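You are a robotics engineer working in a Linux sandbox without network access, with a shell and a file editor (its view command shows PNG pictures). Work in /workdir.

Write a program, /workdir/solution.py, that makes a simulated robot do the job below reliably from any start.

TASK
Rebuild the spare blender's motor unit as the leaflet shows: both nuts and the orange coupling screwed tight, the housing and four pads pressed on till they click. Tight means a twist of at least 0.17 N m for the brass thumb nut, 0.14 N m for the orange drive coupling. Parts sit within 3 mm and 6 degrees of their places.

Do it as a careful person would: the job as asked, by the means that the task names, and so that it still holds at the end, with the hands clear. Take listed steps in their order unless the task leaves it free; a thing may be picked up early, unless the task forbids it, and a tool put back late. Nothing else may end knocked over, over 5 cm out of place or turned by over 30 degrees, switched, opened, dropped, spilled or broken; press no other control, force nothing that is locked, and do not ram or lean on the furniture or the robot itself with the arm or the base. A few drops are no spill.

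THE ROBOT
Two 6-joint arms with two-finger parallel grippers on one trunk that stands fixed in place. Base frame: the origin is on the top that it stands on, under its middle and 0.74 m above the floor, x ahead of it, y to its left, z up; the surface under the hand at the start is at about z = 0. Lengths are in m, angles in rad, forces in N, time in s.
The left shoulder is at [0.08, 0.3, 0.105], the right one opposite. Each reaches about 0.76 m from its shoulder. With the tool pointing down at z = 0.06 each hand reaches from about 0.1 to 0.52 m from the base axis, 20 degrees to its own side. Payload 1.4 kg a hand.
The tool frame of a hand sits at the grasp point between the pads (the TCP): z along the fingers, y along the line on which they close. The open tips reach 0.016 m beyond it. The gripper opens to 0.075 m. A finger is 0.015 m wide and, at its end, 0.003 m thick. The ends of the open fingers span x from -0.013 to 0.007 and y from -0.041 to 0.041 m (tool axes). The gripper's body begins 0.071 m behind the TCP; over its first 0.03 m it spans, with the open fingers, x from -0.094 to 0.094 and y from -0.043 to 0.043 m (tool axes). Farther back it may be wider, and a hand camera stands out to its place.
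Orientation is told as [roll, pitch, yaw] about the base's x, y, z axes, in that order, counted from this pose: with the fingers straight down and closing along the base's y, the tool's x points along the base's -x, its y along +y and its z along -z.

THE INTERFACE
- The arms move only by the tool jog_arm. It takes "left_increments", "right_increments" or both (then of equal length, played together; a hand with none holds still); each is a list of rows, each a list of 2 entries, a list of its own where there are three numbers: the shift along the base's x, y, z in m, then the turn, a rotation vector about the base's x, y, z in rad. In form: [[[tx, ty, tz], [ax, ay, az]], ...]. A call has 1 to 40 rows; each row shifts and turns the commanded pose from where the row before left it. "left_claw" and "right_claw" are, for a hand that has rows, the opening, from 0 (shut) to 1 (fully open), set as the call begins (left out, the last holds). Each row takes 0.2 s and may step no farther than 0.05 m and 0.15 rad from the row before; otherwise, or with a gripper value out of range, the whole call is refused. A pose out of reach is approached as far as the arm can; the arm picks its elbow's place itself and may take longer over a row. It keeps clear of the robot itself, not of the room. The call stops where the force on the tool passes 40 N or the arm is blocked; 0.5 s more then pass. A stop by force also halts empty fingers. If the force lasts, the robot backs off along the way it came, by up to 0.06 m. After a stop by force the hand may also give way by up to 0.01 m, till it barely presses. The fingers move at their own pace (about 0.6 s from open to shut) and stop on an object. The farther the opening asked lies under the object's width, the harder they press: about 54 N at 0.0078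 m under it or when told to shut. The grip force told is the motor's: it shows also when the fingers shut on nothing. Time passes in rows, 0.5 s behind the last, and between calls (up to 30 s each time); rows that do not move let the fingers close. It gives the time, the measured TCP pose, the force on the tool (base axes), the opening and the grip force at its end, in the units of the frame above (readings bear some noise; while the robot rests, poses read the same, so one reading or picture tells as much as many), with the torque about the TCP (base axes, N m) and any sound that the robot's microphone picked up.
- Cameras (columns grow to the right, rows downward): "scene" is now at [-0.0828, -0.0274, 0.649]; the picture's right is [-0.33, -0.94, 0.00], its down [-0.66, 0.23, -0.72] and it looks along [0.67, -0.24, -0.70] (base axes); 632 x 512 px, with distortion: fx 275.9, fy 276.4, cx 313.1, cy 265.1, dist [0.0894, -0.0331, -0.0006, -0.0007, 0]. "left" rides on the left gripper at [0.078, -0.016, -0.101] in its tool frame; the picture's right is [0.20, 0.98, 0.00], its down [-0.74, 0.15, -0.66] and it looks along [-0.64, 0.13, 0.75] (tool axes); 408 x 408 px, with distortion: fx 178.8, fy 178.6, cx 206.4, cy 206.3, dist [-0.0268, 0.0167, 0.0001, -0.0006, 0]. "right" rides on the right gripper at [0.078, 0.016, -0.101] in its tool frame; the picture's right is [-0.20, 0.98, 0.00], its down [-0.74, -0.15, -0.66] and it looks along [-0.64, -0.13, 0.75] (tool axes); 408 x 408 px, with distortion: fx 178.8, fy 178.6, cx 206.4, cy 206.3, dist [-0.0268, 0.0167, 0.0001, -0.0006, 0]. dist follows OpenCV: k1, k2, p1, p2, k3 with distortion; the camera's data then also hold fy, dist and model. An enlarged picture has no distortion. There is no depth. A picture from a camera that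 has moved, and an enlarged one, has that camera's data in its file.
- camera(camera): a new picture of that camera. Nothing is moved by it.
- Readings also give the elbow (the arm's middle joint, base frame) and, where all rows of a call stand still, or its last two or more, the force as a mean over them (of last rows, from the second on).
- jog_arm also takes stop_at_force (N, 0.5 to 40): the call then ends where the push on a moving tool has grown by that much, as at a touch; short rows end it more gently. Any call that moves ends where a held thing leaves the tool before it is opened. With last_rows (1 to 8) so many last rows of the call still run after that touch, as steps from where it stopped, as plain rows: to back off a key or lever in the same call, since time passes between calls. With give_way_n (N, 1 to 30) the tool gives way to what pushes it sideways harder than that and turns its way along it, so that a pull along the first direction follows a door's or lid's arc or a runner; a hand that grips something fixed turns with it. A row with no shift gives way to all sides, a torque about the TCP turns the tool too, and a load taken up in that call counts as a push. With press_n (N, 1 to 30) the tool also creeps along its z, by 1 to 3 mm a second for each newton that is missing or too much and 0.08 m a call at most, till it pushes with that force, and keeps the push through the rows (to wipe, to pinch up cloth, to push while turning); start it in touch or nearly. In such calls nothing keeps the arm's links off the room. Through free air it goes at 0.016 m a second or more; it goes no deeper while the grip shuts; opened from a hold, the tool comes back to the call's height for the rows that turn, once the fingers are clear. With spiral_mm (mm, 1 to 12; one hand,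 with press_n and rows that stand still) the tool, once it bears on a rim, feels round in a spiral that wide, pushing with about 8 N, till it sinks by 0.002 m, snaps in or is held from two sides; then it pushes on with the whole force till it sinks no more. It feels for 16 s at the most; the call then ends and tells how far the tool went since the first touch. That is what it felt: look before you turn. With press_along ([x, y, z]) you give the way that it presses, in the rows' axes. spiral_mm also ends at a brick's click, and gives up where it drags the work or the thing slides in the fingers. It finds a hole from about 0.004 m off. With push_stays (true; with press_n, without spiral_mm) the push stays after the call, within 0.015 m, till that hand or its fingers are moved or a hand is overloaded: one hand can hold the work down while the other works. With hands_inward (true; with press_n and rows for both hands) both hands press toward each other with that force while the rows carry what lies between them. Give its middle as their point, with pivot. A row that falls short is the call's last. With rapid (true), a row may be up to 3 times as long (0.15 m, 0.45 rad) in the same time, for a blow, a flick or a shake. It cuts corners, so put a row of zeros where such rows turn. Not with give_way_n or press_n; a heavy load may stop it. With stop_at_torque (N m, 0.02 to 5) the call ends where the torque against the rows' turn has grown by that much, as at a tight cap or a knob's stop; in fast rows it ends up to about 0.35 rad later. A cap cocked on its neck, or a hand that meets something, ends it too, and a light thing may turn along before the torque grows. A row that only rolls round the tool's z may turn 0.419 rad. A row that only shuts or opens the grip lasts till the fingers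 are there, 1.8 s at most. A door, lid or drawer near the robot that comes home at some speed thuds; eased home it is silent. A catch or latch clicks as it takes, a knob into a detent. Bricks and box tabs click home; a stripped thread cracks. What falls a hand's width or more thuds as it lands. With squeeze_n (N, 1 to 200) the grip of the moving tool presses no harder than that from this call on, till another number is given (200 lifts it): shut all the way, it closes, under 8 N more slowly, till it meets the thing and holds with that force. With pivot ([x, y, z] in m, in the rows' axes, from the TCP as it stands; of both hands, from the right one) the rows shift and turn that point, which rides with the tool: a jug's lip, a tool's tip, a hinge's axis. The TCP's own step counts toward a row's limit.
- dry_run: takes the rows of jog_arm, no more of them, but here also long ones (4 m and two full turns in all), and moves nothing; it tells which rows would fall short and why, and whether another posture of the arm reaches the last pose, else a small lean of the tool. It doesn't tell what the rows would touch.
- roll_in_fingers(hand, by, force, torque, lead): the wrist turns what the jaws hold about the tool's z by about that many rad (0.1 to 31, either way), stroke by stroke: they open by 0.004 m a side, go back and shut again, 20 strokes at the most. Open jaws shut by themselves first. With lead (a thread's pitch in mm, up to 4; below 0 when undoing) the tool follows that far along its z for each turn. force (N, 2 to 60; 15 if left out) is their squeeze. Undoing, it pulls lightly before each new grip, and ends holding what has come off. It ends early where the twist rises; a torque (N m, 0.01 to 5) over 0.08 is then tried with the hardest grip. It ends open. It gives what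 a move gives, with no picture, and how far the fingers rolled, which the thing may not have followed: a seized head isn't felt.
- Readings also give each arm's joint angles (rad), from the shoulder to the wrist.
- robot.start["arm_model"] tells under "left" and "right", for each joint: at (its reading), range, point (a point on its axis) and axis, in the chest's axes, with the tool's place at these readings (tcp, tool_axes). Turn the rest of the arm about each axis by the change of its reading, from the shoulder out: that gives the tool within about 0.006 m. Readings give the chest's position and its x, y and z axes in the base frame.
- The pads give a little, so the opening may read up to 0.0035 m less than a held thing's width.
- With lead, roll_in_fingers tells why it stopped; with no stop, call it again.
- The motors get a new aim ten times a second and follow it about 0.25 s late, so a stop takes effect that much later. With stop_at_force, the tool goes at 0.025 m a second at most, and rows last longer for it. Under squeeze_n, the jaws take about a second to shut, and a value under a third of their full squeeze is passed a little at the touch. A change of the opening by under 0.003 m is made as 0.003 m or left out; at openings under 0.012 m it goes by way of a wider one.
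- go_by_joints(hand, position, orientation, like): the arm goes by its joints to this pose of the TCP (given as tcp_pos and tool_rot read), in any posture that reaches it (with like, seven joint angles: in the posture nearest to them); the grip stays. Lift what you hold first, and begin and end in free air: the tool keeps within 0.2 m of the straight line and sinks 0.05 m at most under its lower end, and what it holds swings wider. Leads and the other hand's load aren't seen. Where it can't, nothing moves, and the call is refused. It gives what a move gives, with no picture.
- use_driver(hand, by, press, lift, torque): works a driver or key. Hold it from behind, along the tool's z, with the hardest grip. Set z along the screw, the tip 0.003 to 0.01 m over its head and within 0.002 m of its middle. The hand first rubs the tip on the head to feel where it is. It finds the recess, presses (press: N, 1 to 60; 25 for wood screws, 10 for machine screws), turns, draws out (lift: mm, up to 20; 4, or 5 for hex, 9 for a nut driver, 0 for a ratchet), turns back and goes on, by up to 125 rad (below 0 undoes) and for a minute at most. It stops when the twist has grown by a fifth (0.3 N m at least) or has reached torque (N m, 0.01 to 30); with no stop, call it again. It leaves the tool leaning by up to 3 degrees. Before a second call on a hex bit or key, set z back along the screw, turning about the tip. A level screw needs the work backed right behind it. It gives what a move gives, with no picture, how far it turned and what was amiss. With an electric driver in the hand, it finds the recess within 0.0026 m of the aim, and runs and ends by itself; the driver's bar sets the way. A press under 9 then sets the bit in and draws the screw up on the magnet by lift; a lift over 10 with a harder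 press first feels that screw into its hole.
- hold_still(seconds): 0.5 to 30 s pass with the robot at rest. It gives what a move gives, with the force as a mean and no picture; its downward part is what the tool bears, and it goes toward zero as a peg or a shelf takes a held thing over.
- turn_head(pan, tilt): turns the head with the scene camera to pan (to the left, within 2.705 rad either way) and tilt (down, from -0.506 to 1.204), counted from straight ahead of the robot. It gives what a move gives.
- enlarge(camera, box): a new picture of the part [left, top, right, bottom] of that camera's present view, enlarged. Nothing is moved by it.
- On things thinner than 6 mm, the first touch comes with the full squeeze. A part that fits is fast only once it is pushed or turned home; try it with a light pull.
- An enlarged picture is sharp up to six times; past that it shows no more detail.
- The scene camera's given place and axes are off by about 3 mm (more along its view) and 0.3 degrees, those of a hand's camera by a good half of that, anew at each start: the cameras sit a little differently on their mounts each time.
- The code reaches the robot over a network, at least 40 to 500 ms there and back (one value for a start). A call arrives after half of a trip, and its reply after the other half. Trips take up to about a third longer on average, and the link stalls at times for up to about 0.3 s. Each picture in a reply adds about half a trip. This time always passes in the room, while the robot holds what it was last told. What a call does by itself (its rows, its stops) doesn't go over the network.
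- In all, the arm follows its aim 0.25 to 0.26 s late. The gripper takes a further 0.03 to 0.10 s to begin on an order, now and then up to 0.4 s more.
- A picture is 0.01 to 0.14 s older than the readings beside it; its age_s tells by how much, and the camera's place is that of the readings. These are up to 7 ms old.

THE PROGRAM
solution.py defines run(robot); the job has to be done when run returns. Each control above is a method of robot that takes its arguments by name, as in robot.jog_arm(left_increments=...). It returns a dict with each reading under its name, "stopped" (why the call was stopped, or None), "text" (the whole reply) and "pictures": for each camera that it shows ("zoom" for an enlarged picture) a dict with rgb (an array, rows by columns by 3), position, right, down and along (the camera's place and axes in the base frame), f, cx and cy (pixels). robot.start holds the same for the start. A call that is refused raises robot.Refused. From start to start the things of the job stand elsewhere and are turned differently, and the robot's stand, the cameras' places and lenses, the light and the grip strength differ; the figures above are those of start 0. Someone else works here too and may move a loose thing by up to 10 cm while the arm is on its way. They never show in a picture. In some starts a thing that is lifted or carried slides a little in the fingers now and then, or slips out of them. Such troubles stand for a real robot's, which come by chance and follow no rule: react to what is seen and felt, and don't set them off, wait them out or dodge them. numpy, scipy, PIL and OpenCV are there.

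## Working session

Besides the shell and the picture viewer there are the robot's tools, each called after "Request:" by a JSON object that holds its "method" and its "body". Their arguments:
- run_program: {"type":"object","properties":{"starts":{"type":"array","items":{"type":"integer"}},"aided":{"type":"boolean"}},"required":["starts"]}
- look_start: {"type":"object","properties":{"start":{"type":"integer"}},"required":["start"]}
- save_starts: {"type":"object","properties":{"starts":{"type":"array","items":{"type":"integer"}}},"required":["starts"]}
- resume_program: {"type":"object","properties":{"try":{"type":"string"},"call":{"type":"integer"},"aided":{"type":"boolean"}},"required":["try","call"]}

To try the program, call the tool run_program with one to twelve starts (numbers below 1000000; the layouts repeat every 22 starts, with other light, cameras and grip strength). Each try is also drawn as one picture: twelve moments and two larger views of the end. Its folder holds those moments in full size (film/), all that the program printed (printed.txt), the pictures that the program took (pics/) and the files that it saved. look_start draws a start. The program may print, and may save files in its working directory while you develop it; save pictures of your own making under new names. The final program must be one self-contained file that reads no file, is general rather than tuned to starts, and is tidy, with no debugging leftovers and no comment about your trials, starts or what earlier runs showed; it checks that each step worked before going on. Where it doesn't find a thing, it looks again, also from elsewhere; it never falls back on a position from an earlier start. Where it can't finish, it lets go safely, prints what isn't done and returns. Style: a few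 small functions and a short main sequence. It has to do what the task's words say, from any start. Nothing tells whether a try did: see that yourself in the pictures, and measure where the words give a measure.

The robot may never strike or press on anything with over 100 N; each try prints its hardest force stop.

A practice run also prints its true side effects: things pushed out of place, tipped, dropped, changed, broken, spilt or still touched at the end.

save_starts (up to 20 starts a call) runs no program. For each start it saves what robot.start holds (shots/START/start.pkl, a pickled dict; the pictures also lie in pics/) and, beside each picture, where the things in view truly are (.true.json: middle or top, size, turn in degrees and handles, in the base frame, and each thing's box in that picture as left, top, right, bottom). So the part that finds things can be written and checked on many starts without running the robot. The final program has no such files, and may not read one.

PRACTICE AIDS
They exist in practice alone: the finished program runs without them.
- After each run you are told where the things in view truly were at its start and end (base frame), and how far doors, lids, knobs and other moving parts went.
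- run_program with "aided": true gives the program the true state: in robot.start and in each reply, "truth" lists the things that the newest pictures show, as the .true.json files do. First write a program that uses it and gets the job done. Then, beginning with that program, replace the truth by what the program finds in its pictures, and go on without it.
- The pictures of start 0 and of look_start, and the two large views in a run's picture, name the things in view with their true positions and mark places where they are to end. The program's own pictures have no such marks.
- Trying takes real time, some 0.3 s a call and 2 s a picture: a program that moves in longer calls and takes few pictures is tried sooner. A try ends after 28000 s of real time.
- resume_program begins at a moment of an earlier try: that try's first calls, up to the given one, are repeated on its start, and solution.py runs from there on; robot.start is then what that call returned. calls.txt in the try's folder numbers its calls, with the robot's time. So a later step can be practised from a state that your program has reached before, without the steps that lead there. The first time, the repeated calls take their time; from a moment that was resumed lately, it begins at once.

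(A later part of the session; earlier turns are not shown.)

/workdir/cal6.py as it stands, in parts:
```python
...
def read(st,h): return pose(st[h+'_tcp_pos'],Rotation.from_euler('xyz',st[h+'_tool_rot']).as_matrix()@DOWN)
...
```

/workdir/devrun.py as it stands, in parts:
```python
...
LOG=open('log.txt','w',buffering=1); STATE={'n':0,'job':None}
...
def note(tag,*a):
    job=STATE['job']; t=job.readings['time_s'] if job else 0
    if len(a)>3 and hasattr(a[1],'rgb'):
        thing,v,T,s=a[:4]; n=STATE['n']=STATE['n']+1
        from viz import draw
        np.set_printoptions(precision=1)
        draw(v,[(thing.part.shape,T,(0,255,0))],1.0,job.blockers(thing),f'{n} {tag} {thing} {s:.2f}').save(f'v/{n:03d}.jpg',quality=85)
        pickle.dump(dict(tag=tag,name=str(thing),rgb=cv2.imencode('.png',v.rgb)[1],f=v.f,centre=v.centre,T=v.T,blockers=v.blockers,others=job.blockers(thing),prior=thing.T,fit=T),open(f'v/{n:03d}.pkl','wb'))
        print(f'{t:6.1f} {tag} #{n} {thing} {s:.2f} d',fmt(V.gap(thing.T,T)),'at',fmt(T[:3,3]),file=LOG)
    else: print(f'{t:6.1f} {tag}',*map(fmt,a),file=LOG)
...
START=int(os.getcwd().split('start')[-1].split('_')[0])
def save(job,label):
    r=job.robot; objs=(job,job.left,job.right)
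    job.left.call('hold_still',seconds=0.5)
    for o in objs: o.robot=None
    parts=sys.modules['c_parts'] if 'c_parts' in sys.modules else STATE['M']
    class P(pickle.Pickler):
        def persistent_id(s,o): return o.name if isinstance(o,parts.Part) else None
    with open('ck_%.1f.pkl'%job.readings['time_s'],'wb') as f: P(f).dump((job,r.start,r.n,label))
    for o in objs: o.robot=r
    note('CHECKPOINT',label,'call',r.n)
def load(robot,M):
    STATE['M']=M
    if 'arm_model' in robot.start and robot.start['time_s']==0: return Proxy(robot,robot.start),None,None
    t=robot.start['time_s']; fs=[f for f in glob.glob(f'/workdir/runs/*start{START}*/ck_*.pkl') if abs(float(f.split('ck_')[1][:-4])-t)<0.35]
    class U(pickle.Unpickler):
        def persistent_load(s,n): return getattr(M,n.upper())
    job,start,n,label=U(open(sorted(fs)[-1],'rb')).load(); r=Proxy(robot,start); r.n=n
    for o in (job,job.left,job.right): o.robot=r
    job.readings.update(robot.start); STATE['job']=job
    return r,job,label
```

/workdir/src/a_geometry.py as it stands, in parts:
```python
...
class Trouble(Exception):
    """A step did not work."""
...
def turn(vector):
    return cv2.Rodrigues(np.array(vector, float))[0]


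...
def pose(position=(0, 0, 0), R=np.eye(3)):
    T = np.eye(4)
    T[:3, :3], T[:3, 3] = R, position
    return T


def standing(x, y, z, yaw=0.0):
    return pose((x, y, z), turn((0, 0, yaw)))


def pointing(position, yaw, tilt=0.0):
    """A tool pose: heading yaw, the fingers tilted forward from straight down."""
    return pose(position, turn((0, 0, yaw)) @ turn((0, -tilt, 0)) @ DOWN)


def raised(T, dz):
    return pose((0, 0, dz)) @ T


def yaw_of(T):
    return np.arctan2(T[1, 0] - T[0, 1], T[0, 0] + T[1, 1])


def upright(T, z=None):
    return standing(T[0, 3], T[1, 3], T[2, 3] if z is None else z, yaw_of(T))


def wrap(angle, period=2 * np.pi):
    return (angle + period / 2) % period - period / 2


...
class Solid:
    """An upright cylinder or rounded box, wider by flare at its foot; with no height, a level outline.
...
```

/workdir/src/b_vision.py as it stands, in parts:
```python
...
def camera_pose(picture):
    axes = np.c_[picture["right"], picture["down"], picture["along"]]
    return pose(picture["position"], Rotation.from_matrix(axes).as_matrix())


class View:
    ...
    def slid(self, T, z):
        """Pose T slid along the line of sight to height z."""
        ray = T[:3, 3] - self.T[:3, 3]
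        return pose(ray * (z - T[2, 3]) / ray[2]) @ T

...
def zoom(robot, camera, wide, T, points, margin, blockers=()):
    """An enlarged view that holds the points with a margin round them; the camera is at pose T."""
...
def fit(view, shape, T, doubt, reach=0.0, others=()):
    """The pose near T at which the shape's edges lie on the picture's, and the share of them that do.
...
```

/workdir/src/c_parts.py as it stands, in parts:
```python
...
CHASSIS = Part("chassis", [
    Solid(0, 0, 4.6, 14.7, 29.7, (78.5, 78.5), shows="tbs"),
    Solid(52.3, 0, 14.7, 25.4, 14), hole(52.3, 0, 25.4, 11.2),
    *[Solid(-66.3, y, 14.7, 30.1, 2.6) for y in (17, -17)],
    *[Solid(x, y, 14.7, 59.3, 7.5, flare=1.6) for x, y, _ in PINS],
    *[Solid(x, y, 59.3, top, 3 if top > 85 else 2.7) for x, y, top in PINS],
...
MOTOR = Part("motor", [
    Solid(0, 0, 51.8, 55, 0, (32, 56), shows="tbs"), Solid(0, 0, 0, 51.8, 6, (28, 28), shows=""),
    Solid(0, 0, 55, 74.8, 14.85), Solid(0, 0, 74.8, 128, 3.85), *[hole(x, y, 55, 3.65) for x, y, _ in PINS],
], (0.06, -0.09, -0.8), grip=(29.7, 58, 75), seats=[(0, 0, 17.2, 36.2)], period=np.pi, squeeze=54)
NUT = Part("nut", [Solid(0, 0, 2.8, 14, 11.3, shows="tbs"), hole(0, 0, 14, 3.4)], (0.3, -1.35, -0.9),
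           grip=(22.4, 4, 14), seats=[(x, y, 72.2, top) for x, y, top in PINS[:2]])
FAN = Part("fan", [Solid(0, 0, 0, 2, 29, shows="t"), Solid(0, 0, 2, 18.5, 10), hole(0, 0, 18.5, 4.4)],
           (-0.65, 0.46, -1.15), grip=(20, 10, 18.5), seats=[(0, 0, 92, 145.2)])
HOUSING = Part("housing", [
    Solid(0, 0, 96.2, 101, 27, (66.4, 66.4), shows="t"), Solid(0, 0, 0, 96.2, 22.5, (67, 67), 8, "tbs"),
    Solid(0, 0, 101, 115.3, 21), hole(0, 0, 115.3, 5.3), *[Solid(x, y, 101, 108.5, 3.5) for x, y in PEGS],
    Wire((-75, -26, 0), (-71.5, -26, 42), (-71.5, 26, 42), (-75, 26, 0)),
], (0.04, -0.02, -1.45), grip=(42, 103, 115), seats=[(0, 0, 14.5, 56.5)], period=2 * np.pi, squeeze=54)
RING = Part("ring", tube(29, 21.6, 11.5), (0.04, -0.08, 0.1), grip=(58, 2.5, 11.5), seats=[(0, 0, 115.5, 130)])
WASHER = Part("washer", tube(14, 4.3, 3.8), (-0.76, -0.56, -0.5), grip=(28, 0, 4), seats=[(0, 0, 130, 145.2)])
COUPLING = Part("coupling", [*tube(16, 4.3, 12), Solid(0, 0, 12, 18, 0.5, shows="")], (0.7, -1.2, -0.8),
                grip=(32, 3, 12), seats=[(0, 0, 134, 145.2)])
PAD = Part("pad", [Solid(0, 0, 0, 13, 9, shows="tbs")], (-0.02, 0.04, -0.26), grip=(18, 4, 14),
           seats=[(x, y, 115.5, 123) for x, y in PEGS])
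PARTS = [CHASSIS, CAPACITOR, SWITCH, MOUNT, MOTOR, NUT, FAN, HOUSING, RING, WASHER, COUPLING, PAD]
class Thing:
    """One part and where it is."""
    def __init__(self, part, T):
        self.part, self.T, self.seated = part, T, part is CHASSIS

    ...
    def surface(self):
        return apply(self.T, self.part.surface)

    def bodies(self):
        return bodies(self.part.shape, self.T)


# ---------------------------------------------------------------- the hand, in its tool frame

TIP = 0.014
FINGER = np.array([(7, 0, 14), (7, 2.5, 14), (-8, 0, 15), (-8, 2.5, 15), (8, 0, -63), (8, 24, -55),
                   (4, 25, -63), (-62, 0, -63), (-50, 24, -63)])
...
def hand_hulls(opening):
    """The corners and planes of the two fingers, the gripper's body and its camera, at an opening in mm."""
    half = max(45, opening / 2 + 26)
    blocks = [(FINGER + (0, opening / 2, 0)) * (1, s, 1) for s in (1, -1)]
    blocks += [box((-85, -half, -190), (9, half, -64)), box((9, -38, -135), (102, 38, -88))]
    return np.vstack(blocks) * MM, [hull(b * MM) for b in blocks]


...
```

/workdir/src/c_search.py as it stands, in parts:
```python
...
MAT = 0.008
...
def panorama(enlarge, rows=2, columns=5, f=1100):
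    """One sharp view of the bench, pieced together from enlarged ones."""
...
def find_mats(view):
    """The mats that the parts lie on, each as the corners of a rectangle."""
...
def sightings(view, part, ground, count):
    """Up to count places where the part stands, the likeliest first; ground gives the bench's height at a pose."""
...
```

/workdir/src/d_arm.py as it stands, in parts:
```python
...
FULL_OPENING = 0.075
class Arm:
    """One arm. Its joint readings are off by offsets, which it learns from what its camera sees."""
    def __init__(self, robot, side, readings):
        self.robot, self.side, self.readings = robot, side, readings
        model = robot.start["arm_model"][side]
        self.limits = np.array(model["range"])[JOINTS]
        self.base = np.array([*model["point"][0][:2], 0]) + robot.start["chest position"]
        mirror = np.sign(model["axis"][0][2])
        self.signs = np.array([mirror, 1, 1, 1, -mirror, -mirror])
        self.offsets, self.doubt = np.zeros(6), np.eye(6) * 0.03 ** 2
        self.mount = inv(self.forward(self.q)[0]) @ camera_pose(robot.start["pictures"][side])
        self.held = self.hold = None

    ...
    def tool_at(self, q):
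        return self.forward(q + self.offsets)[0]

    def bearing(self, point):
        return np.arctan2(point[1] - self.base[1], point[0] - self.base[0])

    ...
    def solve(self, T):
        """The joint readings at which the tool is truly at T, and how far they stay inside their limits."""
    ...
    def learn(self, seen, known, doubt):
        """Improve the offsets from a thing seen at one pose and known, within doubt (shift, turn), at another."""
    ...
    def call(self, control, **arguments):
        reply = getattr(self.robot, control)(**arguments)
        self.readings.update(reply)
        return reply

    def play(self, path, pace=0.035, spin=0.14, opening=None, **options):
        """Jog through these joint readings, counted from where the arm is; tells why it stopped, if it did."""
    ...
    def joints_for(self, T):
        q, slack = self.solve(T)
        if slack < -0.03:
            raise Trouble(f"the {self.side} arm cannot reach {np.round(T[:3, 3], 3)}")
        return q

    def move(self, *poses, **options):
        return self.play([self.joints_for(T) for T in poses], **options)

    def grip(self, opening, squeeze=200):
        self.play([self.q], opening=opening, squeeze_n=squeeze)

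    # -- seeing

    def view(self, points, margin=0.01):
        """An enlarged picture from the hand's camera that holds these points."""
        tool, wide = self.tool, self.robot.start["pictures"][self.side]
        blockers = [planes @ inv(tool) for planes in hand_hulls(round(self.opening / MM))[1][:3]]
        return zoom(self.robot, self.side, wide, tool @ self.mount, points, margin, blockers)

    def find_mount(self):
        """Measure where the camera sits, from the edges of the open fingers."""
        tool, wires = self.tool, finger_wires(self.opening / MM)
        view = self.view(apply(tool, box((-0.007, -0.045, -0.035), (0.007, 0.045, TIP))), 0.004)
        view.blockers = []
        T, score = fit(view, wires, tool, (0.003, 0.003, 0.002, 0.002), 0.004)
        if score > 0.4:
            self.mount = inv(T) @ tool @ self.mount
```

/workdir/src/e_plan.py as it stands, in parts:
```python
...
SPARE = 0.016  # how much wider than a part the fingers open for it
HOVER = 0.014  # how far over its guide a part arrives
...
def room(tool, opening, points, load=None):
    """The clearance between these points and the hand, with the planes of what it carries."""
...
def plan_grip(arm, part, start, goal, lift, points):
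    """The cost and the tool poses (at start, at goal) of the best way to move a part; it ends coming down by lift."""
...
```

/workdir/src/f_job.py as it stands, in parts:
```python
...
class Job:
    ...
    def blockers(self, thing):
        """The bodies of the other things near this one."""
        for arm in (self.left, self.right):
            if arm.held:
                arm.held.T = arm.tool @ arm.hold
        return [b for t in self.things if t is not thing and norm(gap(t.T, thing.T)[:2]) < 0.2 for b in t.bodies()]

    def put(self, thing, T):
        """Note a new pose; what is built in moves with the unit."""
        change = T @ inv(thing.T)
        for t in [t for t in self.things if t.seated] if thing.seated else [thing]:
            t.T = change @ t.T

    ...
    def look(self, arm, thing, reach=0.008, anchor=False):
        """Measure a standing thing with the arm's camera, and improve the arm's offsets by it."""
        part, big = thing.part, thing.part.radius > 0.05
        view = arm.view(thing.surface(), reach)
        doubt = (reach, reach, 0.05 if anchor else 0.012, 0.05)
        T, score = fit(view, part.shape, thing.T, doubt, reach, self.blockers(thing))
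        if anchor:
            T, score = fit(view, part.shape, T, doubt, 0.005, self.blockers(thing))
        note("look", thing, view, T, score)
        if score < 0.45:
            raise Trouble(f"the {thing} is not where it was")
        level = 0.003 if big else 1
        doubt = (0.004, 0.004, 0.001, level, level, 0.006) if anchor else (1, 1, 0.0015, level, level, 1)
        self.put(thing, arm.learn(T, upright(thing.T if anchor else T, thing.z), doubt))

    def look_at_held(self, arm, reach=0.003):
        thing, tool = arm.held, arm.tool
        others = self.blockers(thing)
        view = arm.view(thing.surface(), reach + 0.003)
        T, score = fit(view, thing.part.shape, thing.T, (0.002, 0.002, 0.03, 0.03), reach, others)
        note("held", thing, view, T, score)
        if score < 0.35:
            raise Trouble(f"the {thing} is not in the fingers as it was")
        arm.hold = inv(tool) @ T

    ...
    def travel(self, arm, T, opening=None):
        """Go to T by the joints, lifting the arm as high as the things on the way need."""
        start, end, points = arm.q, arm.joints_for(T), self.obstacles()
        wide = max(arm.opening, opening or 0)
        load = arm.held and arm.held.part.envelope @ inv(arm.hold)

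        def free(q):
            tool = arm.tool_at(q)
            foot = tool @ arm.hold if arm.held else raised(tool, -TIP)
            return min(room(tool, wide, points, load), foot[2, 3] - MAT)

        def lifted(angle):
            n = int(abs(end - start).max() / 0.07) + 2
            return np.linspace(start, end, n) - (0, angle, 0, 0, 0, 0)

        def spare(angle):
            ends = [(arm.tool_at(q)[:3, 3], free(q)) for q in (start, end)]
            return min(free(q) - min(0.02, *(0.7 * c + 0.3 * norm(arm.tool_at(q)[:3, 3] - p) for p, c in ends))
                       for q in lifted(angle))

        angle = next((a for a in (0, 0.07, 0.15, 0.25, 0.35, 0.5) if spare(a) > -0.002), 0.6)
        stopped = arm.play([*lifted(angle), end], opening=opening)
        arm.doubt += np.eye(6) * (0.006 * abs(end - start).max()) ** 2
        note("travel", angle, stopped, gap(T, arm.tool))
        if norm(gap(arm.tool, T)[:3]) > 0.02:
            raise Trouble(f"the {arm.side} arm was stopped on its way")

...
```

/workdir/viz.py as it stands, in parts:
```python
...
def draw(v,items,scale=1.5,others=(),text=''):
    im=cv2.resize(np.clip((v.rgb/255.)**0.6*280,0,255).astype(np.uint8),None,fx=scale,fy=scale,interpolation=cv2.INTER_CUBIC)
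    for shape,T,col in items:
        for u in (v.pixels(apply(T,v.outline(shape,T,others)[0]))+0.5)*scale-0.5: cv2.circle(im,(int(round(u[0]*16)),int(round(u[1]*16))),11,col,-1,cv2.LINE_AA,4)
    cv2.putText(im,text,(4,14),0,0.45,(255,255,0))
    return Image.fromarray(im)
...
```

```bash
cd /workdir && python3 - <<'EOF'
s=open('src/c_parts.py').read()
s=s.replace("self.part, self.T, self.seated = part, T, part is CHASSIS","self.part, self.T, self.z, self.seated = part, T, T[2, 3], part is CHASSIS")
open('src/c_parts.py','w').write(s)
s=open('src/d_arm.py').read()
s=s.replace('''    def grip(self, opening, squeeze=200):
        self.play([self.q], opening=opening, squeeze_n=squeeze)
''','''    def grip(self, opening, squeeze=200):
        self.play([self.q], opening=opening, squeeze_n=squeeze)

    def press(self, force, **options):
        """Push straight down with this force; tells whether something clicked."""
        rows = {self.side + "_increments": [[[0, 0, 0], [0, 0, 0]]] * 2}
        return "click" in self.call("jog_arm", **rows, press_n=force, press_along=[0, 0, -1], **options)["text"]

    def line_up(self, T, within, tries=6):
        """Bring the tool to T from above, again and again till the joints' friction leaves it close enough."""
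        q = self.joints_for(T)
        back = np.sign(self.solve(raised(T, 0.005))[0] - q) * (0, 0.03, 0.03, 0.02, 0, 0) + (0.02, 0, 0, 0, 0.02, 0.02)
        for attempt in range(tries):
            self.play([q + back * share for share in (1, 1, 0.5, 0.25, 0.125, 0)])
            miss = gap(self.tool, T)
            if norm(miss[:2]) < within * (1 + 0.15 * attempt) and abs(miss[2]) < 0.0015:
                break
        note("line_up", attempt, miss)
''')
s=s.replace('''    def view(self, points, margin=0.01):
        """An enlarged picture from the hand's camera that holds these points."""
        tool, wide = self.tool, self.robot.start["pictures"][self.side]
        blockers = [planes @ inv(tool) for planes in hand_hulls(round(self.opening / MM))[1][:3]]
        return zoom(self.robot, self.side, wide, tool @ self.mount, points, margin, blockers)
''','''    def bodies(self):
        return [planes @ inv(self.tool) for planes in hand_hulls(round(self.opening / MM))[1]]

    def view(self, points, margin=0.01):
        """An enlarged picture from the hand's camera that holds these points."""
        wide = self.robot.start["pictures"][self.side]
        return zoom(self.robot, self.side, wide, self.tool @ self.mount, points, margin, self.bodies()[:3])
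''')
open('src/d_arm.py','w').write(s)
EOF
cat > src/f_bench.py <<'EOF'
from e_plan import *  # dev


# ---------------------------------------------------------------- the bench: what is where, and getting there

PARKED = np.array([0, -0.6, 1.4, 0.8, np.pi / 2, 0])  # hands up, out of the scene camera's way
MAST = Solid(-5, 0, 0, 400, 30, flare=20).surface
SHOULDER = Solid(0, 0, 0, 200, 75).surface


def fences(places):
    """Points round the parts' area that keep the hands off whatever stands beside and behind it."""
    (_, y0), (x1, y1) = np.min(places, 0) / MM, np.max(places, 0) / MM
    walls = [Solid(350, y1 + 75, 0, 95, 1, (220, 30)), Solid(300, y0 - 135, 0, 400, 1, (300, 4)),
             Solid(x1 + 95, (y0 + y1) / 2, 0, 260, 1, (4, (y1 - y0) / 2))]
    return np.vstack([wall.surface for wall in walls])


class Bench:
    def __init__(self, robot):
        self.robot, self.readings = robot, dict(robot.start)
        self.arms = [Arm(robot, side, self.readings) for side in ("left", "right")]
        self.fixed = np.vstack([MAST] + [SHOULDER + (*arm.base[:2], 0) for arm in self.arms])
        self.things, self.mats, self.wide = [], [], None

    def all(self, part, seated=False):
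        return [t for t in self.things if t.part is part and t.seated == seated]

    def built(self, part):
        return self.all(part, seated=True)[0]

    def ground(self, T):
        return MAT * any(cv2.pointPolygonTest(mat, tuple(T[:2, 3]), False) > 0 for mat in self.mats)

    def obstacles(self, without=None):
        skip = [without] + [arm.held for arm in self.arms]
        return np.vstack([self.fixed] + [t.surface() for t in self.things if t not in skip])

    def blockers(self, thing):
        """The bodies of the other things near this one."""
        for arm in self.arms:
            if arm.held:
                arm.held.T = arm.tool @ arm.hold
        return [b for t in self.things if t is not thing and norm(gap(t.T, thing.T)[:2]) < 0.2 for b in t.bodies()]

    def put(self, thing, T):
        """Note a new pose; what is built in moves with the unit."""
        change = T @ inv(thing.T)
        for t in [t for t in self.things if t.seated] if thing.seated else [thing]:
            t.T = change @ t.T

    # -- seeing

    def scene(self, points, margin):
        """An enlarged picture from the scene camera that holds these points."""
        blockers = [b for arm in self.arms for b in arm.bodies()]
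        return zoom(self.robot, "scene", self.wide, camera_pose(self.wide), points, margin, blockers)

    def survey(self):
        """Raise the hands and find all the parts."""
        for arm in self.arms:
            lifted = arm.q - (0, 0.3, 0, 0, 0, 0)
            arm.play(np.linspace(lifted, PARKED, 16), opening=FULL_OPENING)
            arm.find_mount()
        self.robot.turn_head(pan=-0.1, tilt=1.0)
        self.wide = self.robot.camera(camera="scene")["pictures"]["scene"]
        view = panorama(self.scene)
        self.mats = find_mats(view)
        self.things = [Thing(part, T) for part in PARTS for T in sightings(view, part, self.ground, len(part.seats))]
        self.fixed = np.vstack([self.fixed, fences([t.T[:2, 3] for t in self.things])])
        note("survey", view, self.things)

    def look(self, arm, thing, reach, anchor=False):
        """Measure a standing thing with the arm's camera, and improve the arm's offsets by it."""
        part, big = thing.part, thing.part.radius > 0.05
        view = arm.view(thing.surface(), reach)
        doubt = (reach, reach, 0.05 if anchor else 0.012, 0.05)
        T, score = fit(view, part.shape, thing.T, doubt, reach, self.blockers(thing))
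        if reach > 0.01:
            T, score = fit(view, part.shape, T, doubt, 0.005, self.blockers(thing))
        note("look", thing, view, T, score)
        if score < 0.45:
            raise Trouble(f"the {thing} is not where it was")
        level = 0.003 if big else 1
        doubt = (0.004, 0.004, 0.001, level, level, 0.006) if anchor else (1, 1, 0.0015, level, level, 1)
        T = arm.learn(T, upright(thing.T if anchor else T, thing.z), doubt)
        view.T = arm.tool @ arm.mount
        if not anchor:
            self.put(thing, T if big else upright(view.slid(T, thing.z)))

    def look_at_held(self, arm, reach=0.003):
        thing, others = arm.held, self.blockers(arm.held)
        view = arm.view(thing.surface(), reach + 0.003)
        T, score = fit(view, thing.part.shape, thing.T, (0.002, 0.002, 0.03, 0.03), reach, others)
        note("held", thing, view, T, score)
        if score < 0.35:
            raise Trouble(f"the {thing} is not in the fingers as it was")
        arm.hold = inv(arm.tool) @ T

    def calibrate(self, arm):
        """Learn the arm's offsets from the large part nearest to it."""
        large = [t for t in self.things if t.part.radius > 0.05]
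        thing = min(large, key=lambda t: norm(t.T[:2, 3] - arm.base[:2]) + 0.1 * (t.part is not CHASSIS))
        for yaw in arm.bearing(thing.T[:3, 3]) + np.array([0, 0.5]):
            place = thing.T[:3, 3] + (-0.06 * np.cos(yaw), -0.06 * np.sin(yaw), thing.part.height + 0.06)
            poses = [pointing(place, yaw, tilt) for tilt in np.arange(0.1, 1, 0.1)]
            self.travel(arm, arm.joints_for(next((T for T in poses if arm.solve(T)[1] > 0.1), poses[-1])))
            self.look(arm, thing, 0.035, anchor=True)
            note("offsets", arm.offsets)
        arm.calibrated = True

    # -- moving

    def travel(self, arm, end, opening=None):
        """Go to these joint angles, lifting the arm as high as the things on the way need."""
        for other in self.arms:
            if other is not arm and end is not PARKED and abs(other.q - PARKED).max() > 0.1:
                self.travel(other, PARKED)
        start, points, wide = arm.q, self.obstacles(), max(arm.opening, opening or 0)
        load = arm.held and arm.held.part.envelope @ inv(arm.hold)
        line = np.linspace(start, end, int(abs(end - start).max() / 0.07) + 2)

        def free(q):
            tool = arm.tool_at(q)
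            foot = tool @ arm.hold if arm.held else raised(tool, -TIP)
            return min(room(tool, wide, points, load), foot[2, 3] - MAT)

        ends = [(arm.tool_at(q)[:3, 3], free(q)) for q in (start, end)]

        def lack(q):
            wanted = min(0.025, *(0.7 * c + 0.3 * norm(arm.tool_at(q)[:3, 3] - p) for p, c in ends))
            return max(0, wanted - free(q))

        lifts = np.outer([0, 0.07, 0.15, 0.25, 0.35, 0.5], [0, -1, 0, 0, 0, 0])
        lift = min(lifts, key=lambda lift: max(map(lack, line + lift)) - 0.01 * lift[1])
        stopped = arm.play([*line + lift, end], opening=opening)
        arm.doubt += np.eye(6) * (0.006 * abs(end - start).max()) ** 2
        note("travel", arm.side, lift[1], max(map(lack, line + lift)), stopped, gap(arm.tool_at(end), arm.tool))
        if norm(gap(arm.tool, arm.tool_at(end))[:3]) > 0.03:
            raise Trouble(f"the {arm.side} arm was stopped on its way")
EOF
cat > src/g_job.py <<'EOF'
from f_bench import *  # dev


# ---------------------------------------------------------------- handling parts

GUIDES = {FAN: MOTOR, RING: HOUSING, WASHER: HOUSING, COUPLING: HOUSING, PAD: HOUSING}  # else the chassis


def take(bench, arm, thing, planned):
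    """Grip a thing with the tool turned as planned, and lift it."""
    part, offset = thing.part, planned[:3, 3] - thing.T[:3, 3]
    if not arm.calibrated:
        bench.calibrate(arm)
    over = part.top - part.tips
    bench.travel(arm, arm.joints_for(raised(planned, over + 0.02)), opening=part.width + SPARE)
    bench.look(arm, thing, 0.025)
    yaw = wrap(yaw_of(thing.T) + part.across - yaw_of(planned @ pose(R=DOWN)), np.pi) if part.across else 0
    R = turn((0, 0, yaw)) @ planned[:3, :3]
    arm.line_up(pose(thing.T[:3, 3] + offset + (0, 0, over + 0.006), R), 0.003)
    bench.look(arm, thing, 0.004)
    T = pose(thing.T[:3, 3] + offset, R)
    for _ in range(3):
        arm.move(T, pace=0.006)
        if norm(gap(arm.tool, T)[:3]) < 0.0018:
            break
    note("at grip", gap(T, arm.tool))
    arm.grip(0, part.squeeze)
    note("gripped", arm.opening, arm.readings[arm.side + "_finger_force"], gap(T, arm.tool))
    if abs(arm.opening - part.width + 0.002) > 0.004:
        raise Trouble(f"the fingers did not close on the {thing}")
    arm.held, arm.hold = thing, inv(arm.tool) @ thing.T
    arm.hold[1, 3] = 0
    arm.move(raised(arm.tool, 0.025), pace=0.01)


def let_go(arm):
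    thing = arm.held
    thing.T, arm.held = arm.tool @ arm.hold, None
    arm.grip(thing.part.width + SPARE)
    arm.move(raised(arm.tool, thing.part.top - thing.part.tips + 0.015), pace=0.01)


def tool_for(arm, T, planned):
    """The tool pose that puts the held thing at T, turned as near to the plan as its shape allows."""
    yaw, period = yaw_of(inv(T) @ planned @ arm.hold), arm.held.part.period
    return T @ standing(0, 0, 0, yaw - (wrap(yaw, period) if period else 0)) @ inv(arm.hold)


def relay_spot(bench):
    """A free, level place on the bench that both arms reach well."""
    points = bench.obstacles()[::5]
    places = [standing(x, y, 0) for x in np.arange(0.12, 0.3, 0.02) for y in np.arange(-0.14, 0.15, 0.02)]

    def cost(T):
        edge = min([abs(cv2.pointPolygonTest(mat, tuple(T[:2, 3]), True)) for mat in bench.mats], default=1)
        free = min(norm(points[:, :2] - T[:2, 3], axis=1).min() - 0.11, edge - 0.045, 0)
        return max(norm(T[:2, 3] - arm.base[:2]) for arm in bench.arms) - 10 * free

    T = min(places, key=cost)
    return raised(T, bench.ground(T))


def choose_grip(bench, thing, goal, lift):
    """The arm and the tool poses for moving a thing to its goal; out of easy reach, it is passed on first."""
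    points = bench.obstacles(thing)

    def best(start, end, height):
        return min(((*plan_grip(arm, thing.part, start, end, height, points), arm) for arm in bench.arms),
                   key=lambda plan: plan[0])

    cost, pick, place, arm = best(thing.T, goal, lift)
    note("plan", thing, arm.side, cost)
    if cost > 0.6 and thing.part.radius < 0.05 and thing.part is not WASHER:
        spot = relay_spot(bench)
        first, second = best(thing.T, spot, 0.03), best(spot, goal, lift)
        note("relay", spot[:3, 3], first[0], second[0])
        if first[0] + second[0] < cost - (0.1 if thing.part in (NUT, COUPLING) else 0.5):
            _, pick, place, arm = first
            take(bench, arm, thing, pick)
            bench.travel(arm, arm.joints_for(tool_for(arm, raised(spot, 0.02), place)))
            bench.look_at_held(arm)
            arm.move(tool_for(arm, raised(spot, 0.008), place), pace=0.006)
            arm.press(2)
            note("set down", gap(spot, arm.tool @ arm.hold), arm.readings[arm.side + "_ft_force"])
            let_go(arm)
            thing.T, thing.z = upright(thing.T, spot[2, 3]), spot[2, 3]
            cost, pick, place, arm = best(thing.T, goal, lift)
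    if cost > 5:
        raise Trouble(f"no arm can bring the {thing} to its place")
    return arm, pick, place


def watch_housing(bench, arm):
    """Measure the held housing against the chassis with the scene camera, as it hides it from the hand's."""
    housing, chassis = arm.held, bench.built(CHASSIS)
    others = bench.blockers(chassis)
    view = bench.scene(np.vstack([housing.surface(), chassis.surface()]), 0.015)
    C, score = fit(view, CHASSIS.shape, chassis.T, (0.01, 0.003, 0.004, 0.02), 0.02, others)
    note("scene", chassis, view, C, score)
    view.T = chassis.T @ inv(C) @ view.T
    H, score2 = fit(view, HOUSING.shape, housing.T, (0.005, 0.005, 0.03, 0.03), 0.015)
    note("scene", housing, view, H, score2)
    if min(score, score2) < 0.4:
        raise Trouble("the housing and the chassis are not both in sight")
    arm.hold = inv(arm.tool) @ H


def bring(bench, part, seat, entry):
    """Fetch a part and line it up just over its guide; gives the arm and how to measure it against its seat."""
    chassis, guide = bench.built(CHASSIS), bench.built(GUIDES.get(part, CHASSIS))
    thing = min(bench.all(part), key=lambda t: norm(gap(t.T, chassis.T)[:2]))
    lift = {MOTOR: 0.082, HOUSING: 0.14}.get(part, entry + HOVER)
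    arm, pick, place = choose_grip(bench, thing, chassis.T @ seat, lift)
    take(bench, arm, thing, pick)

    def over(height):
        return tool_for(arm, chassis.T @ raised(seat, height), place)

    def measure(reach):
        if part is HOUSING:
            return watch_housing(bench, arm)
        bench.look(arm, guide, reach)
        bench.look_at_held(arm)

    bench.travel(arm, arm.joints_for(over(lift)))
    measure(0.025)
    if lift > entry + HOVER:
        arm.line_up(over(lift - 0.003), 0.0015)
        measure(0.004)
        arm.move(over(entry + 0.01), pace=0.008)
        measure(0.004)
    arm.line_up(over(entry + 0.005), 0.001)
    measure(0.003)
    return arm, over, measure


def insert(bench, part, seat, entry):
    arm, over, measure = bring(bench, part, seat, entry)
    arm.line_up(over(entry + 0.002), 0.0006)
    note("hover", gap(over(0), arm.tool), entry)
    arm.press(3)
    note("pressed", gap(over(0), arm.tool), arm.readings[arm.side + "_ft_force"])
    if part not in (NUT, COUPLING) and gap(over(0), arm.tool)[2] > entry - 0.004:
        arm.press(5, spiral_mm=4)
        note("spiral", gap(over(0), arm.tool), arm.readings[arm.side + "_ft_force"])
    measure(0.003)
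    note("seen", gap(over(0), arm.tool))
    return arm, over, measure


def settle(bench, arm, seat):
    thing = arm.held
    let_go(arm)
    thing.T, thing.z, thing.seated = bench.built(CHASSIS).T @ seat, seat[2, 3], True
    view = arm.view(thing.surface())
    note("check", thing, view, *fit(view, thing.part.shape, thing.T, (0.002, 0.002, 0.03, 0.03), 0.003, bench.blockers(thing)))
EOF
rm src/f_job.py
sed -i 's/        self.held = self.hold = None/        self.held, self.hold, self.calibrated = None, None, False/' src/d_arm.py
python3 - <<'EOF'
s=open('/workdir/devrun.py').read()
s=s.replace("objs=(job,job.left,job.right)","objs=(job,*job.arms)").replace("job.left.call(","job.arms[0].call(").replace("for o in (job,job.left,job.right)","for o in (job,*job.arms)")
s=s.replace("    if len(a)>3 and hasattr","""    if tag=='survey':
        v,th=a; from viz import draw
        draw(v,[(t.part.shape,t.T,(0,255,0)) for t in th],0.7).save('survey_%d.jpg'%t); pickle.dump(dict(rgb=cv2.imencode('.png',v.rgb)[1],f=v.f,centre=v.centre,T=v.T),open('survey_%d.pkl'%t,'wb'))
        print(f'{t:6.1f} survey',len(th),file=LOG)
    elif tag=='spot': pass
    elif len(a)>3 and hasattr""")
s=s.replace("def save(job,label):","def save(job,label,**extra):\n    job.extra=extra")
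open('/workdir/devrun.py','w').write(s)
EOF
cat > solution.py <<'EOF'
import sys; sys.path.insert(0,'/workdir')
from devrun import *
import g_job as M
from g_job import *
def run(robot):
    robot,b,label=load(robot,M)
    if b is None:
        b=STATE['job']=Bench(robot); b.survey()
    for part in PARTS[1:]:
        for seat,entry in part.seats[len(b.all(part,True)):]:
            if part is NUT:
                save(b,'before nut'); arm,over,measure=bring(b,part,seat,entry); save(b,'nut hover',place=over(0)); return
            arm,over,measure=insert(b,part,seat,entry); settle(b,arm,seat)
        save(b,part.name)
EOF
cat > /tmp/fake.py <<'EOF'
import sys; sys.path.insert(0,'/workdir/src')
import g_job
EOF
python3 /tmp/fake.py
```

```text
(no output)
```

Request:
{"method": "run_program", "body": {"starts": [0,2,21]}}

```text
start 0: the program ran to its end; ended at 474 s after 248 calls; force stops 0; side effects: bd nut1 is still touched; picture: runs/012_start0/film.png
truly, at the start (base frame, m): blender chassis middle [0.353, -0.216, 0.044], turned -78.0 degrees; speed switch block middle [0.366, 0.033, 0.029], turned -88.0 degrees; yellow capacitor middle [0.368, 0.113, 0.029], turned -88.0 degrees; red rubber mount middle [0.281, 0.18, 0.013], turned -88.0 degrees; red rubber mount middle [0.283, 0.12, 0.013], turned -88.0 degrees; red rubber mount middle [0.285, 0.06, 0.013], turned -88.0 degrees; red rubber mount middle [0.287, 0.0, 0.013], turned -88.0 degrees; blender motor middle [0.47, 0.056, 0.072], turned -88.0 degrees; blue cooling fan middle [0.471, 0.196, 0.018], turned -88.0 degrees; cream seat ring middle [0.312, -0.442, 0.014], turned -92.0 degrees; green washer middle [0.393, -0.604, 0.018], turned -92.0 degrees; brass thumb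 nut middle [0.365, 0.223, 0.015], turned -88.0 degrees; brass thumb nut middle [0.367, 0.168, 0.015], turned -88.0 degrees; cream housing middle [0.442, -0.455, 0.067], turned -92.0 degrees; grey jug pad middle [0.253, -0.395, 0.016], turned -92.0 degrees; grey jug pad middle [0.252, -0.455, 0.016], turned -92.0 degrees
truly, at the end (base frame, m): blender chassis middle [0.353, -0.216, 0.044], turned -78.0 degrees; speed switch block middle [0.285, -0.232, 0.035], turned -78.0 degrees; yellow capacitor middle [0.405, -0.205, 0.035], turned -118.0 degrees; red rubber mount middle [0.364, -0.167, 0.063], turned -134.0 degrees; blender motor middle [0.353, -0.217, 0.082], turned -78.0 degrees; blue cooling fan middle [0.471, 0.196, 0.018], turned -88.0 degrees; green washer middle [0.393, -0.604, 0.018], turned -92.0 degrees; brass thumb nut middle [0.365, 0.222, 0.015], turned -88.0 degrees; brass thumb nut middle [0.364, -0.167, 0.1], turned 179.0 degrees; cream housing middle [0.442, -0.455, 0.067], turned -92.0 degrees; grey jug pad middle [0.25, -0.515, 0.016], turned -92.0 degrees; grey jug pad middle [0.248, -0.575, 0.016], turned -92.0 degrees; orange drive coupling middle [0.314, -0.562, 0.017], turned -92.0 degrees; left parts board middle [0.394, 0.108, 0.004], turned -88.0 degrees; leaflet middle [0.681, -0.116, 0.133], turned -90.0 degrees; right parts board middle [0.375, -0.504, 0.011], turned -92.0 degrees

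start 2: the program crashed; ended at 355 s after 160 calls; force stops 0; side effects: none; picture: runs/012_start2/film.png
truly, at the start (base frame, m): blender chassis middle [0.348, 0.065, 0.044], turned -75.0 degrees; speed switch block middle [0.345, 0.25, 0.029], turned -90.0 degrees; yellow capacitor middle [0.35, 0.33, 0.029], turned -90.0 degrees; red rubber mount middle [0.265, 0.4, 0.013], turned -90.0 degrees; red rubber mount middle [0.265, 0.34, 0.013], turned -90.0 degrees; red rubber mount middle [0.265, 0.28, 0.013], turned -90.0 degrees; red rubber mount middle [0.265, 0.22, 0.013], turned -90.0 degrees; blender motor middle [0.45, 0.27, 0.072], turned -90.0 degrees; blue cooling fan middle [0.455, 0.41, 0.018], turned -90.0 degrees; cream seat ring middle [0.306, -0.249, 0.014], turned -87.0 degrees; green washer middle [0.4, -0.404, 0.018], turned -87.0 degrees; brass thumb nut middle [0.35, 0.44, 0.015], turned -90.0 degrees; brass thumb nut middle [0.35, 0.385, 0.015], turned -90.0 degrees; cream housing middle [0.437, -0.251, 0.067], turned -87.0 degrees; grey jug pad middle [0.244, -0.208, 0.016], turned -87.0 degrees; grey jug pad middle [0.247, -0.268, 0.016], turned -87.0 degrees
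truly, at the end (base frame, m): blender chassis middle [0.348, 0.065, 0.044], turned -75.0 degrees; speed switch block middle [0.288, 0.048, 0.035], turned 105.0 degrees; yellow capacitor middle [0.398, 0.078, 0.035], turned -130.0 degrees; red rubber mount middle [0.246, 0.352, 0.013], turned -89.0 degrees; red rubber mount middle [0.381, 0.027, 0.063], turned 174.0 degrees; red rubber mount middle [0.339, 0.015, 0.063], turned -161.0 degrees; red rubber mount middle [0.356, 0.115, 0.063], turned -100.0 degrees; blender motor middle [0.45, 0.27, 0.072], turned -90.0 degrees; blue cooling fan middle [0.455, 0.41, 0.018], turned -90.0 degrees; cream seat ring middle [0.306, -0.249, 0.014], turned -87.0 degrees; green washer middle [0.4, -0.404, 0.018], turned -87.0 degrees; brass thumb nut middle [0.35, 0.44, 0.015], turned -90.0 degrees; brass thumb nut middle [0.35, 0.385, 0.015], turned -90.0 degrees; cream housing middle [0.437, -0.251, 0.067], turned -87.0 degrees; grey jug pad middle [0.244, -0.208, 0.016], turned -87.0 degrees; grey jug pad middle [0.247, -0.268, 0.016], turned -87.0 degrees
Traceback (most recent call last):
  File "solution.py", line 13, in run
    arm,over,measure=insert(b,part,seat,entry); settle(b,arm,seat)
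                     ~~~~~~^^^^^^^^^^^^^^^^^^^
  File "/workdir/src/g_job.py", line 138, in insert
    arm, over, measure = bring(bench, part, seat, entry)
                         ~~~~~^^^^^^^^^^^^^^^^^^^^^^^^^^
  File "/workdir/src/g_job.py", line 114, in bring
    take(bench, arm, thing, pick)
    ~~~~^^^^^^^^^^^^^^^^^^^^^^^^^
  File "/workdir/src/g_job.py", line 16, in take
    bench.look(arm, thing, 0.025)
    ~~~~~~~~~~^^^^^^^^^^^^^^^^^^^
  File "/workdir/src/f_bench.py", line 83, in look
    raise Trouble(f"the {thing} is not where it was")
a_geometry.Trouble: the mount is not where it was

start 21: the program ran to its end; ended at 485 s after 231 calls; force stops 0; side effects: bd nut1 is still touched; picture: runs/012_start21/film.png
truly, at the start (base frame, m): blender chassis middle [0.334, 0.078, 0.044], turned -112.0 degrees; speed switch block middle [0.301, 0.294, 0.029], turned -89.0 degrees; yellow capacitor middle [0.303, 0.374, 0.029], turned -89.0 degrees; red rubber mount middle [0.217, 0.442, 0.013], turned -89.0 degrees; red rubber mount middle [0.218, 0.382, 0.013], turned -89.0 degrees; red rubber mount middle [0.219, 0.322, 0.013], turned -89.0 degrees; red rubber mount middle [0.221, 0.262, 0.013], turned -89.0 degrees; blender motor middle [0.406, 0.316, 0.072], turned -88.0 degrees; blue cooling fan middle [0.407, 0.456, 0.018], turned -89.0 degrees; cream seat ring middle [0.278, -0.191, 0.014], turned -92.0 degrees; green washer middle [0.357, -0.354, 0.018], turned -92.0 degrees; brass thumb nut middle [0.301, 0.484, 0.015], turned -89.0 degrees; brass thumb nut middle [0.302, 0.429, 0.015], turned -89.0 degrees; cream housing middle [0.407, -0.207, 0.067], turned -92.0 degrees; grey jug pad middle [0.22, -0.144, 0.016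], turned -92.0 degrees; grey jug pad middle [0.217, -0.204, 0.016], turned -92.0 degrees
truly, at the end (base frame, m): blender chassis middle [0.334, 0.078, 0.044], turned -112.0 degrees; speed switch block middle [0.277, 0.102, 0.035], turned 68.0 degrees; yellow capacitor middle [0.383, 0.057, 0.035], turned -140.0 degrees; red rubber mount middle [0.332, 0.129, 0.063], turned -146.0 degrees; red rubber mount middle [0.338, 0.026, 0.063], turned 156.0 degrees; red rubber mount middle [0.296, 0.044, 0.063], turned 155.0 degrees; red rubber mount middle [0.373, 0.112, 0.063], turned -162.0 degrees; blender motor middle [0.334, 0.078, 0.082], turned -113.0 degrees; cream seat ring middle [0.278, -0.191, 0.014], turned -92.0 degrees; green washer middle [0.357, -0.354, 0.018], turned -92.0 degrees; brass thumb nut middle [0.301, 0.484, 0.015], turned -89.0 degrees; brass thumb nut middle [0.369, 0.111, 0.1], turned -132.0 degrees; cream housing middle [0.407, -0.207, 0.067], turned -92.0 degrees; grey jug pad middle [0.22, -0.144, 0.016], turned -92.0 degrees; grey jug pad middle [0.217, -0.204, 0.016], turned -92.0 degrees; grey jug pad middle [0.215, -0.264, 0.016], turned -92.0 degrees
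```

```bash
cd /workdir && cut -c1-170 runs/012_start21/log.txt | head -52; grep -h "hover\|pressed\|spiral\|seen\|check\|<\|relay\|set down\|plan" runs/012_start0/log.txt | cut -c1-150
```

```text
   9.3 survey 19
   9.3 plan capacitor left 0.03457
  36.5 travel left -0 0 None [  0.72  -0.55   6.98 -27.57 -27.26   9.8 ]
  36.5 look #1 chassis 0.83 d [ -3.8  -0.8  -0.4  14.9   5.3 -76.4] at [333.6  78.6  -0.4]
  36.5 offsets [-16.9  -6.9   8.5 -14.8  -0.8  57.7]
  40.2 travel left -0 0 None [-4.   1.  -3.1 -1.1 22.8 -5.5]
  40.2 look #2 chassis 0.84 d [ 2.6  0.7  0.4 -1.3 -0.5  0. ] at [340.   80.1   0.4]
  40.2 offsets [-13.6  -8.   10.9 -14.9  -0.1  60.8]
  45.9 travel left -0.07 0 None [  1.1  -1.6   3.4  20.7 -10.4   1.8]
  45.9 look #3 capacitor 0.89 d [-4.8  0.4  0.8 14.2  1.3 -0.1] at [302.3 376.2   8.8]
  48.5 line_up 0 [-0.8 -0.5  0.5 -2.4 -2.1 -3.6]
  48.5 look #4 capacitor 0.82 d [-0.4 -0.3  0.5 14.2  1.5 -0.1] at [301.6 375.9   8.5]
  50.8 at grip [ 0.8  0.2  0.4 -3.1 -3.3 -4.2]
  52.8 gripped 0.021 22.1 [ 0.7  0.  -0.5 -3.4 -1.7 -6.1]
  60.3 travel left -0.5 0 None [  0.8   1.2   7.7 -18.6 -12.3  -1.5]
  60.3 look #5 chassis 0.73 d [ 1.7  1.8  0.5  2.9  1.3 -0.5] at [339.1  81.2   0.5]
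  60.3 held #6 capacitor 0.77 d [ 0.2  0.3  0.9  1.6 -8.4  0.2] at [388.1  60.   47.8]
  73.9 line_up 5 [ 0.6 -0.3 -0.2 -2.4 -0.4 -3.5]
  73.9 look #7 chassis 0.82 d [ 0.1  0.   0.6 -2.5  0.5  3. ] at [339.9  80.4   0.8]
  73.9 held #8 capacitor 0.79 d [ 0.  -0.  -0.1 -0.5  1.4  0. ] at [387.8  61.1  30.3]
  79.2 line_up 1 [ 0.2  0.4  0.8  0.6 -1.5 -2.4]
  79.2 hover [-0.2 -0.4 12.1 -0.6  1.5  2.4] 0.0109
  80.4 pressed [-0.4 -0.1  8.5  0.1  2.3  2.6] [5.0, -3.6, 0.5]
  80.4   < jog_arm the left tool went since the first touch: [0.0011, -0.0004, 0.0]
  98.6 spiral [ 0.8 -0.4  0.8 -9.3  3.  12.5] [-0.5, 0.4, 8.4]
  98.6 look #9 chassis 0.82 d [ 0.2 -0.4 -1.2  1.8  0.  -0.9] at [340.2  80.   -0.8]
  98.6 held #10 capacitor 0.69 d [-0.   0.  -1.2  7.7 14.8 -0.2] at [389.2  60.3  14.9]
  98.6 seen [ 1.2 -0.2  1.  -3.4 17.7 12.3]
 102.3 check #11 capacitor 0.81 d [-1.1 -0.5  1.9  4.7  6.9  0. ] at [387.6  60.   15.8]
 104.2 CHECKPOINT capacitor call 48
 104.2 plan switch left 0.3795
 111.4 travel left -0.35 0 None [  0.6  -1.5   2.   -5.3  -4.7 -12.3]
 111.4 look #12 switch 0.91 d [-2.9  0.1 -2.4  7.8  8.9  6.2] at [305.5 295.4   5.6]
 114.1 line_up 0 [-0.3 -1.   0.6 -8.1  1.9 -7.8]
 114.1 look #13 switch 0.85 d [ 0.4  0.7 -0.   6.1 -0.1 -0.4] at [308. 296.   8.]
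 116.0 at grip [ 0.6  0.5  0.2  1.6  2.9 -0.6]
 118.1 gripped 0.0175 22.2 [ 0.2  0.5 -1.3 -0.3  5.8 -3.2]
 130.3 travel left -0.15 0 None [0.6 0.6 5.4 7.4 8.7 4.8]
 130.3 look #14 chassis 0.80 d [ 0.8 -3.1  3.3 -2.7 -2.5 -5.9] at [340.9  76.9   2.7]
 130.3 held #15 switch 0.80 d [ 0.3  0.3 -0.1 -9.7 -1.6 -4.1] at [279.  105.8  46.7]
 135.8 line_up 1 [-0.3  0.5 -0.1 -5.2  1.9  5. ]
 135.8 look #16 chassis 0.79 d [ 0.6  0.9 -0.5 -1.8  3.1  5. ] at [341.4  77.9  -0.3]
 135.8 held #17 switch 0.71 d [-0.1 -0.1 -0.1 -1.3  1.5 -1.7] at [280.  101.8  35.5]
 141.0 line_up 1 [-0.2 -0.   0.1 -0.7 -3.7 -5.6]
 141.0 hover [ 0.2  0.  17.5  0.7  3.7  5.6] 0.0156
 142.2 pressed [ 0.3  0.  13.3 -0.4  2.8  5.6] [0.9, -1.0, 1.1]
 142.2   < jog_arm the left tool went since the first touch: [0.0001, 0.0004, -0.0004]
 160.3 spiral [  1.    0.7  -1.3 -34.1  -4.1  -8.5] [-4.9, 0.5, 6.1]
 160.3 look #18 chassis 0.77 d [ 0.6  0.9 -0.4  3.1 -2.1  2.8] at [342.4  79.   -0.5]
 160.3 held #19 switch 0.86 d [-0.1 -0.1 -0.6 19.2 -2.6  4.5] at [281.3 101.7  12.7]
 160.3 seen [  0.4  -0.8  -1.5 -18.   -4.7  -6.8]
 164.1 check #20 switch 0.85 d [-0.7 -0.  -0.  -6.4  0.9 -3.5] at [280.  103.3  14.1]
   8.7 plan capacitor right 0.5562
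  63.8 hover [-0.4  0.2 11.7 -1.7  1.8  0.8] 0.0109
  64.8 pressed [ 0.3  0.2  8.5 -0.4 -4.1  0.3] [1.5, 0.0, 2.8]
  64.8   < jog_arm the right tool went since the first touch: [0.0004, -0.0001, 0.0]
  82.6 spiral [ 1.5  1.4  0.5 10.3 -0.8  2. ] [0.0, -0.6, 7.8]
  82.6 seen [ 0.3  0.   1.8 10.2 -5.7  1.8]
  85.8 check #11 capacitor 0.71 d [ 0.5  0.2  2.4  3.6 -9.8  0. ] at [ 410.2 -206.1   16.1]
  87.2 plan switch right 0.6087
  87.2 relay [160.   0.   0.] 0.2619 0.2362
 112.6 hover [-0.5 -0.1 17.5  1.7 -6.1 -1. ] 0.0156
 113.6 pressed [-0.1  0.5 14.6  4.3 -8.2  1.9] [1.2, 0.0, 2.5]
 113.6   < jog_arm the right tool went since the first touch: [0.0004, 0.0006, 0.0]
 131.6 spiral [ 0.9  0.9 -0.8  7.2  7.4  5.8] [-1.9, 0.1, 8.0]
 131.6 seen [ 1.   1.4 -0.6  4.1  2.8  2.7]
 134.8 check #20 switch 0.88 d [0.  0.6 0.4 3.3 2.5 2.7] at [ 296.7 -231.    14.5]
 136.2 plan mount right 0.1454
 167.2 hover [-0.3  0.6 30.4 -0.3  2.4 -2. ] 0.0287
 168.2 pressed [-0.6  0.6 27.   1.8  2.  -2.4] [3.7, 2.2, 1.3]
 168.2   < jog_arm the right tool went since the first touch: [0.0004, 0.0, -0.0012]
 187.6 spiral [  0.7   0.8  -2.   19.4 -14.3  -5.9] [-1.7, 1.3, 8.1]
 187.6 seen [ 0.5  0.1 -0.2 11.  14.2 -5.4]
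 190.8 check #29 mount 0.84 d [-1.6 -0.4  1.  -3.3 -4.9  0. ] at [ 371.  -169.5   58.9]
 190.8 plan mount right 0.1962
 215.6 hover [ 0.2  0.2 30.6  2.4 -2.4 -7.9] 0.0287
 216.6 pressed [ 0.1  0.2 26.9  2.5 -3.9 -7.9] [1.0, 0.9, 3.2]
 216.6   < jog_arm the right tool went since the first touch: [0.0015, 0.0003, -0.0289] | stopped in row 2 (right hand): it sank and bears again, or i
 224.0 spiral [ 1.5  1.6 -1.9 -5.5 -5.8 -4.7] [0.0, -0.8, 1.3]
 224.0 seen [  0.7   0.7  -0.7 -10.7  27.6  -5. ]
 226.8 check #38 mount 0.76 d [-0.8 -0.1 -0.1 -6.7 58.5 -0. ] at [ 350.1 -266.8   59.1]
 226.8 plan mount right 0.4044
 255.1 hover [ 0.   0.  24.3 -3.7 -3.6 -0.1] 0.021
 256.1 pressed [-0.2  0.3 20.  -3.2 -4.   0.6] [0.1, -0.9, 2.0]
 256.1   < jog_arm the right tool went since the first touch: [0.0007, -0.0001, -0.0011]
 274.6 spiral [  0.7   1.4  -1.6   7.5 -53.8   4.9] [0.4, 0.2, 7.4]
 274.6 seen [  1.6  -0.5  -0.6  17.2 -36.8   5.1]
 277.5 check #47 mount 0.82 d [  1.9   0.1   0.7   3.3 -11.9   0. ] at [ 397.1 -257.2   59.5]
 277.5 plan mount right 0.6062
 277.5 relay [160.   0.   0.] 1.591e-17 0.1114
 313.4 hover [-0.  -0.4 23.8  1.3 -2.2  1.8] 0.021
 314.4 pressed [ 0.6 -0.4 20.2  2.9 -4.3  0.9] [-0.2, 0.8, 1.9]
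 314.4   < jog_arm the right tool went since the first touch: [-0.0021, 0.0014, -0.0011]
 332.7 spiral [  -4.4    2.8   -0.6    9.  -170.1  -47.5] [7.4, 0.0, 5.0]
 332.7 seen [  -2.5    0.7   -0.6   -5.5 -145.9  -42.8]
 335.5 check #56 mount 0.61 d [ 0.4  0.6  1.5 -2.3 14.1  0.1] at [ 332.7 -173.3   61.5]
 337.0 plan motor right 0.6948
 377.2 hover [ 0.1  0.3 21.9 -2.1 -2.5 -1.9] 0.019
 378.2 pressed [-0.   0.1 17.2 -1.8 -1.  -0.4] [0.6, 1.2, -3.9]
 378.2   < jog_arm the right tool went since the first touch: [-0.0023, -0.0012, 0.0012]
 396.6 spiral [  -3.4    0.2    1.4   31.9 -117.1   29.4] [1.7, -2.3, 1.9]
 396.6 seen [ -1.6  -0.1   3.    6.5 -70.8  -0.2]
 399.6 check #69 motor 0.83 d [ 0.7 -0.1  1.6  3.4 -4.7 -3.3] at [ 359.6 -217.3   18. ]
 402.0 plan nut right 1.004
 402.0 relay [160.   0.   0.] 5.837e-18 0.3793
 437.6 set down [  -0.3    0.4    5.     6.    -1.1 -833.4] [0.3, 0.6, 0.6]
 473.9 CHECKPOINT nut hover call 248
```

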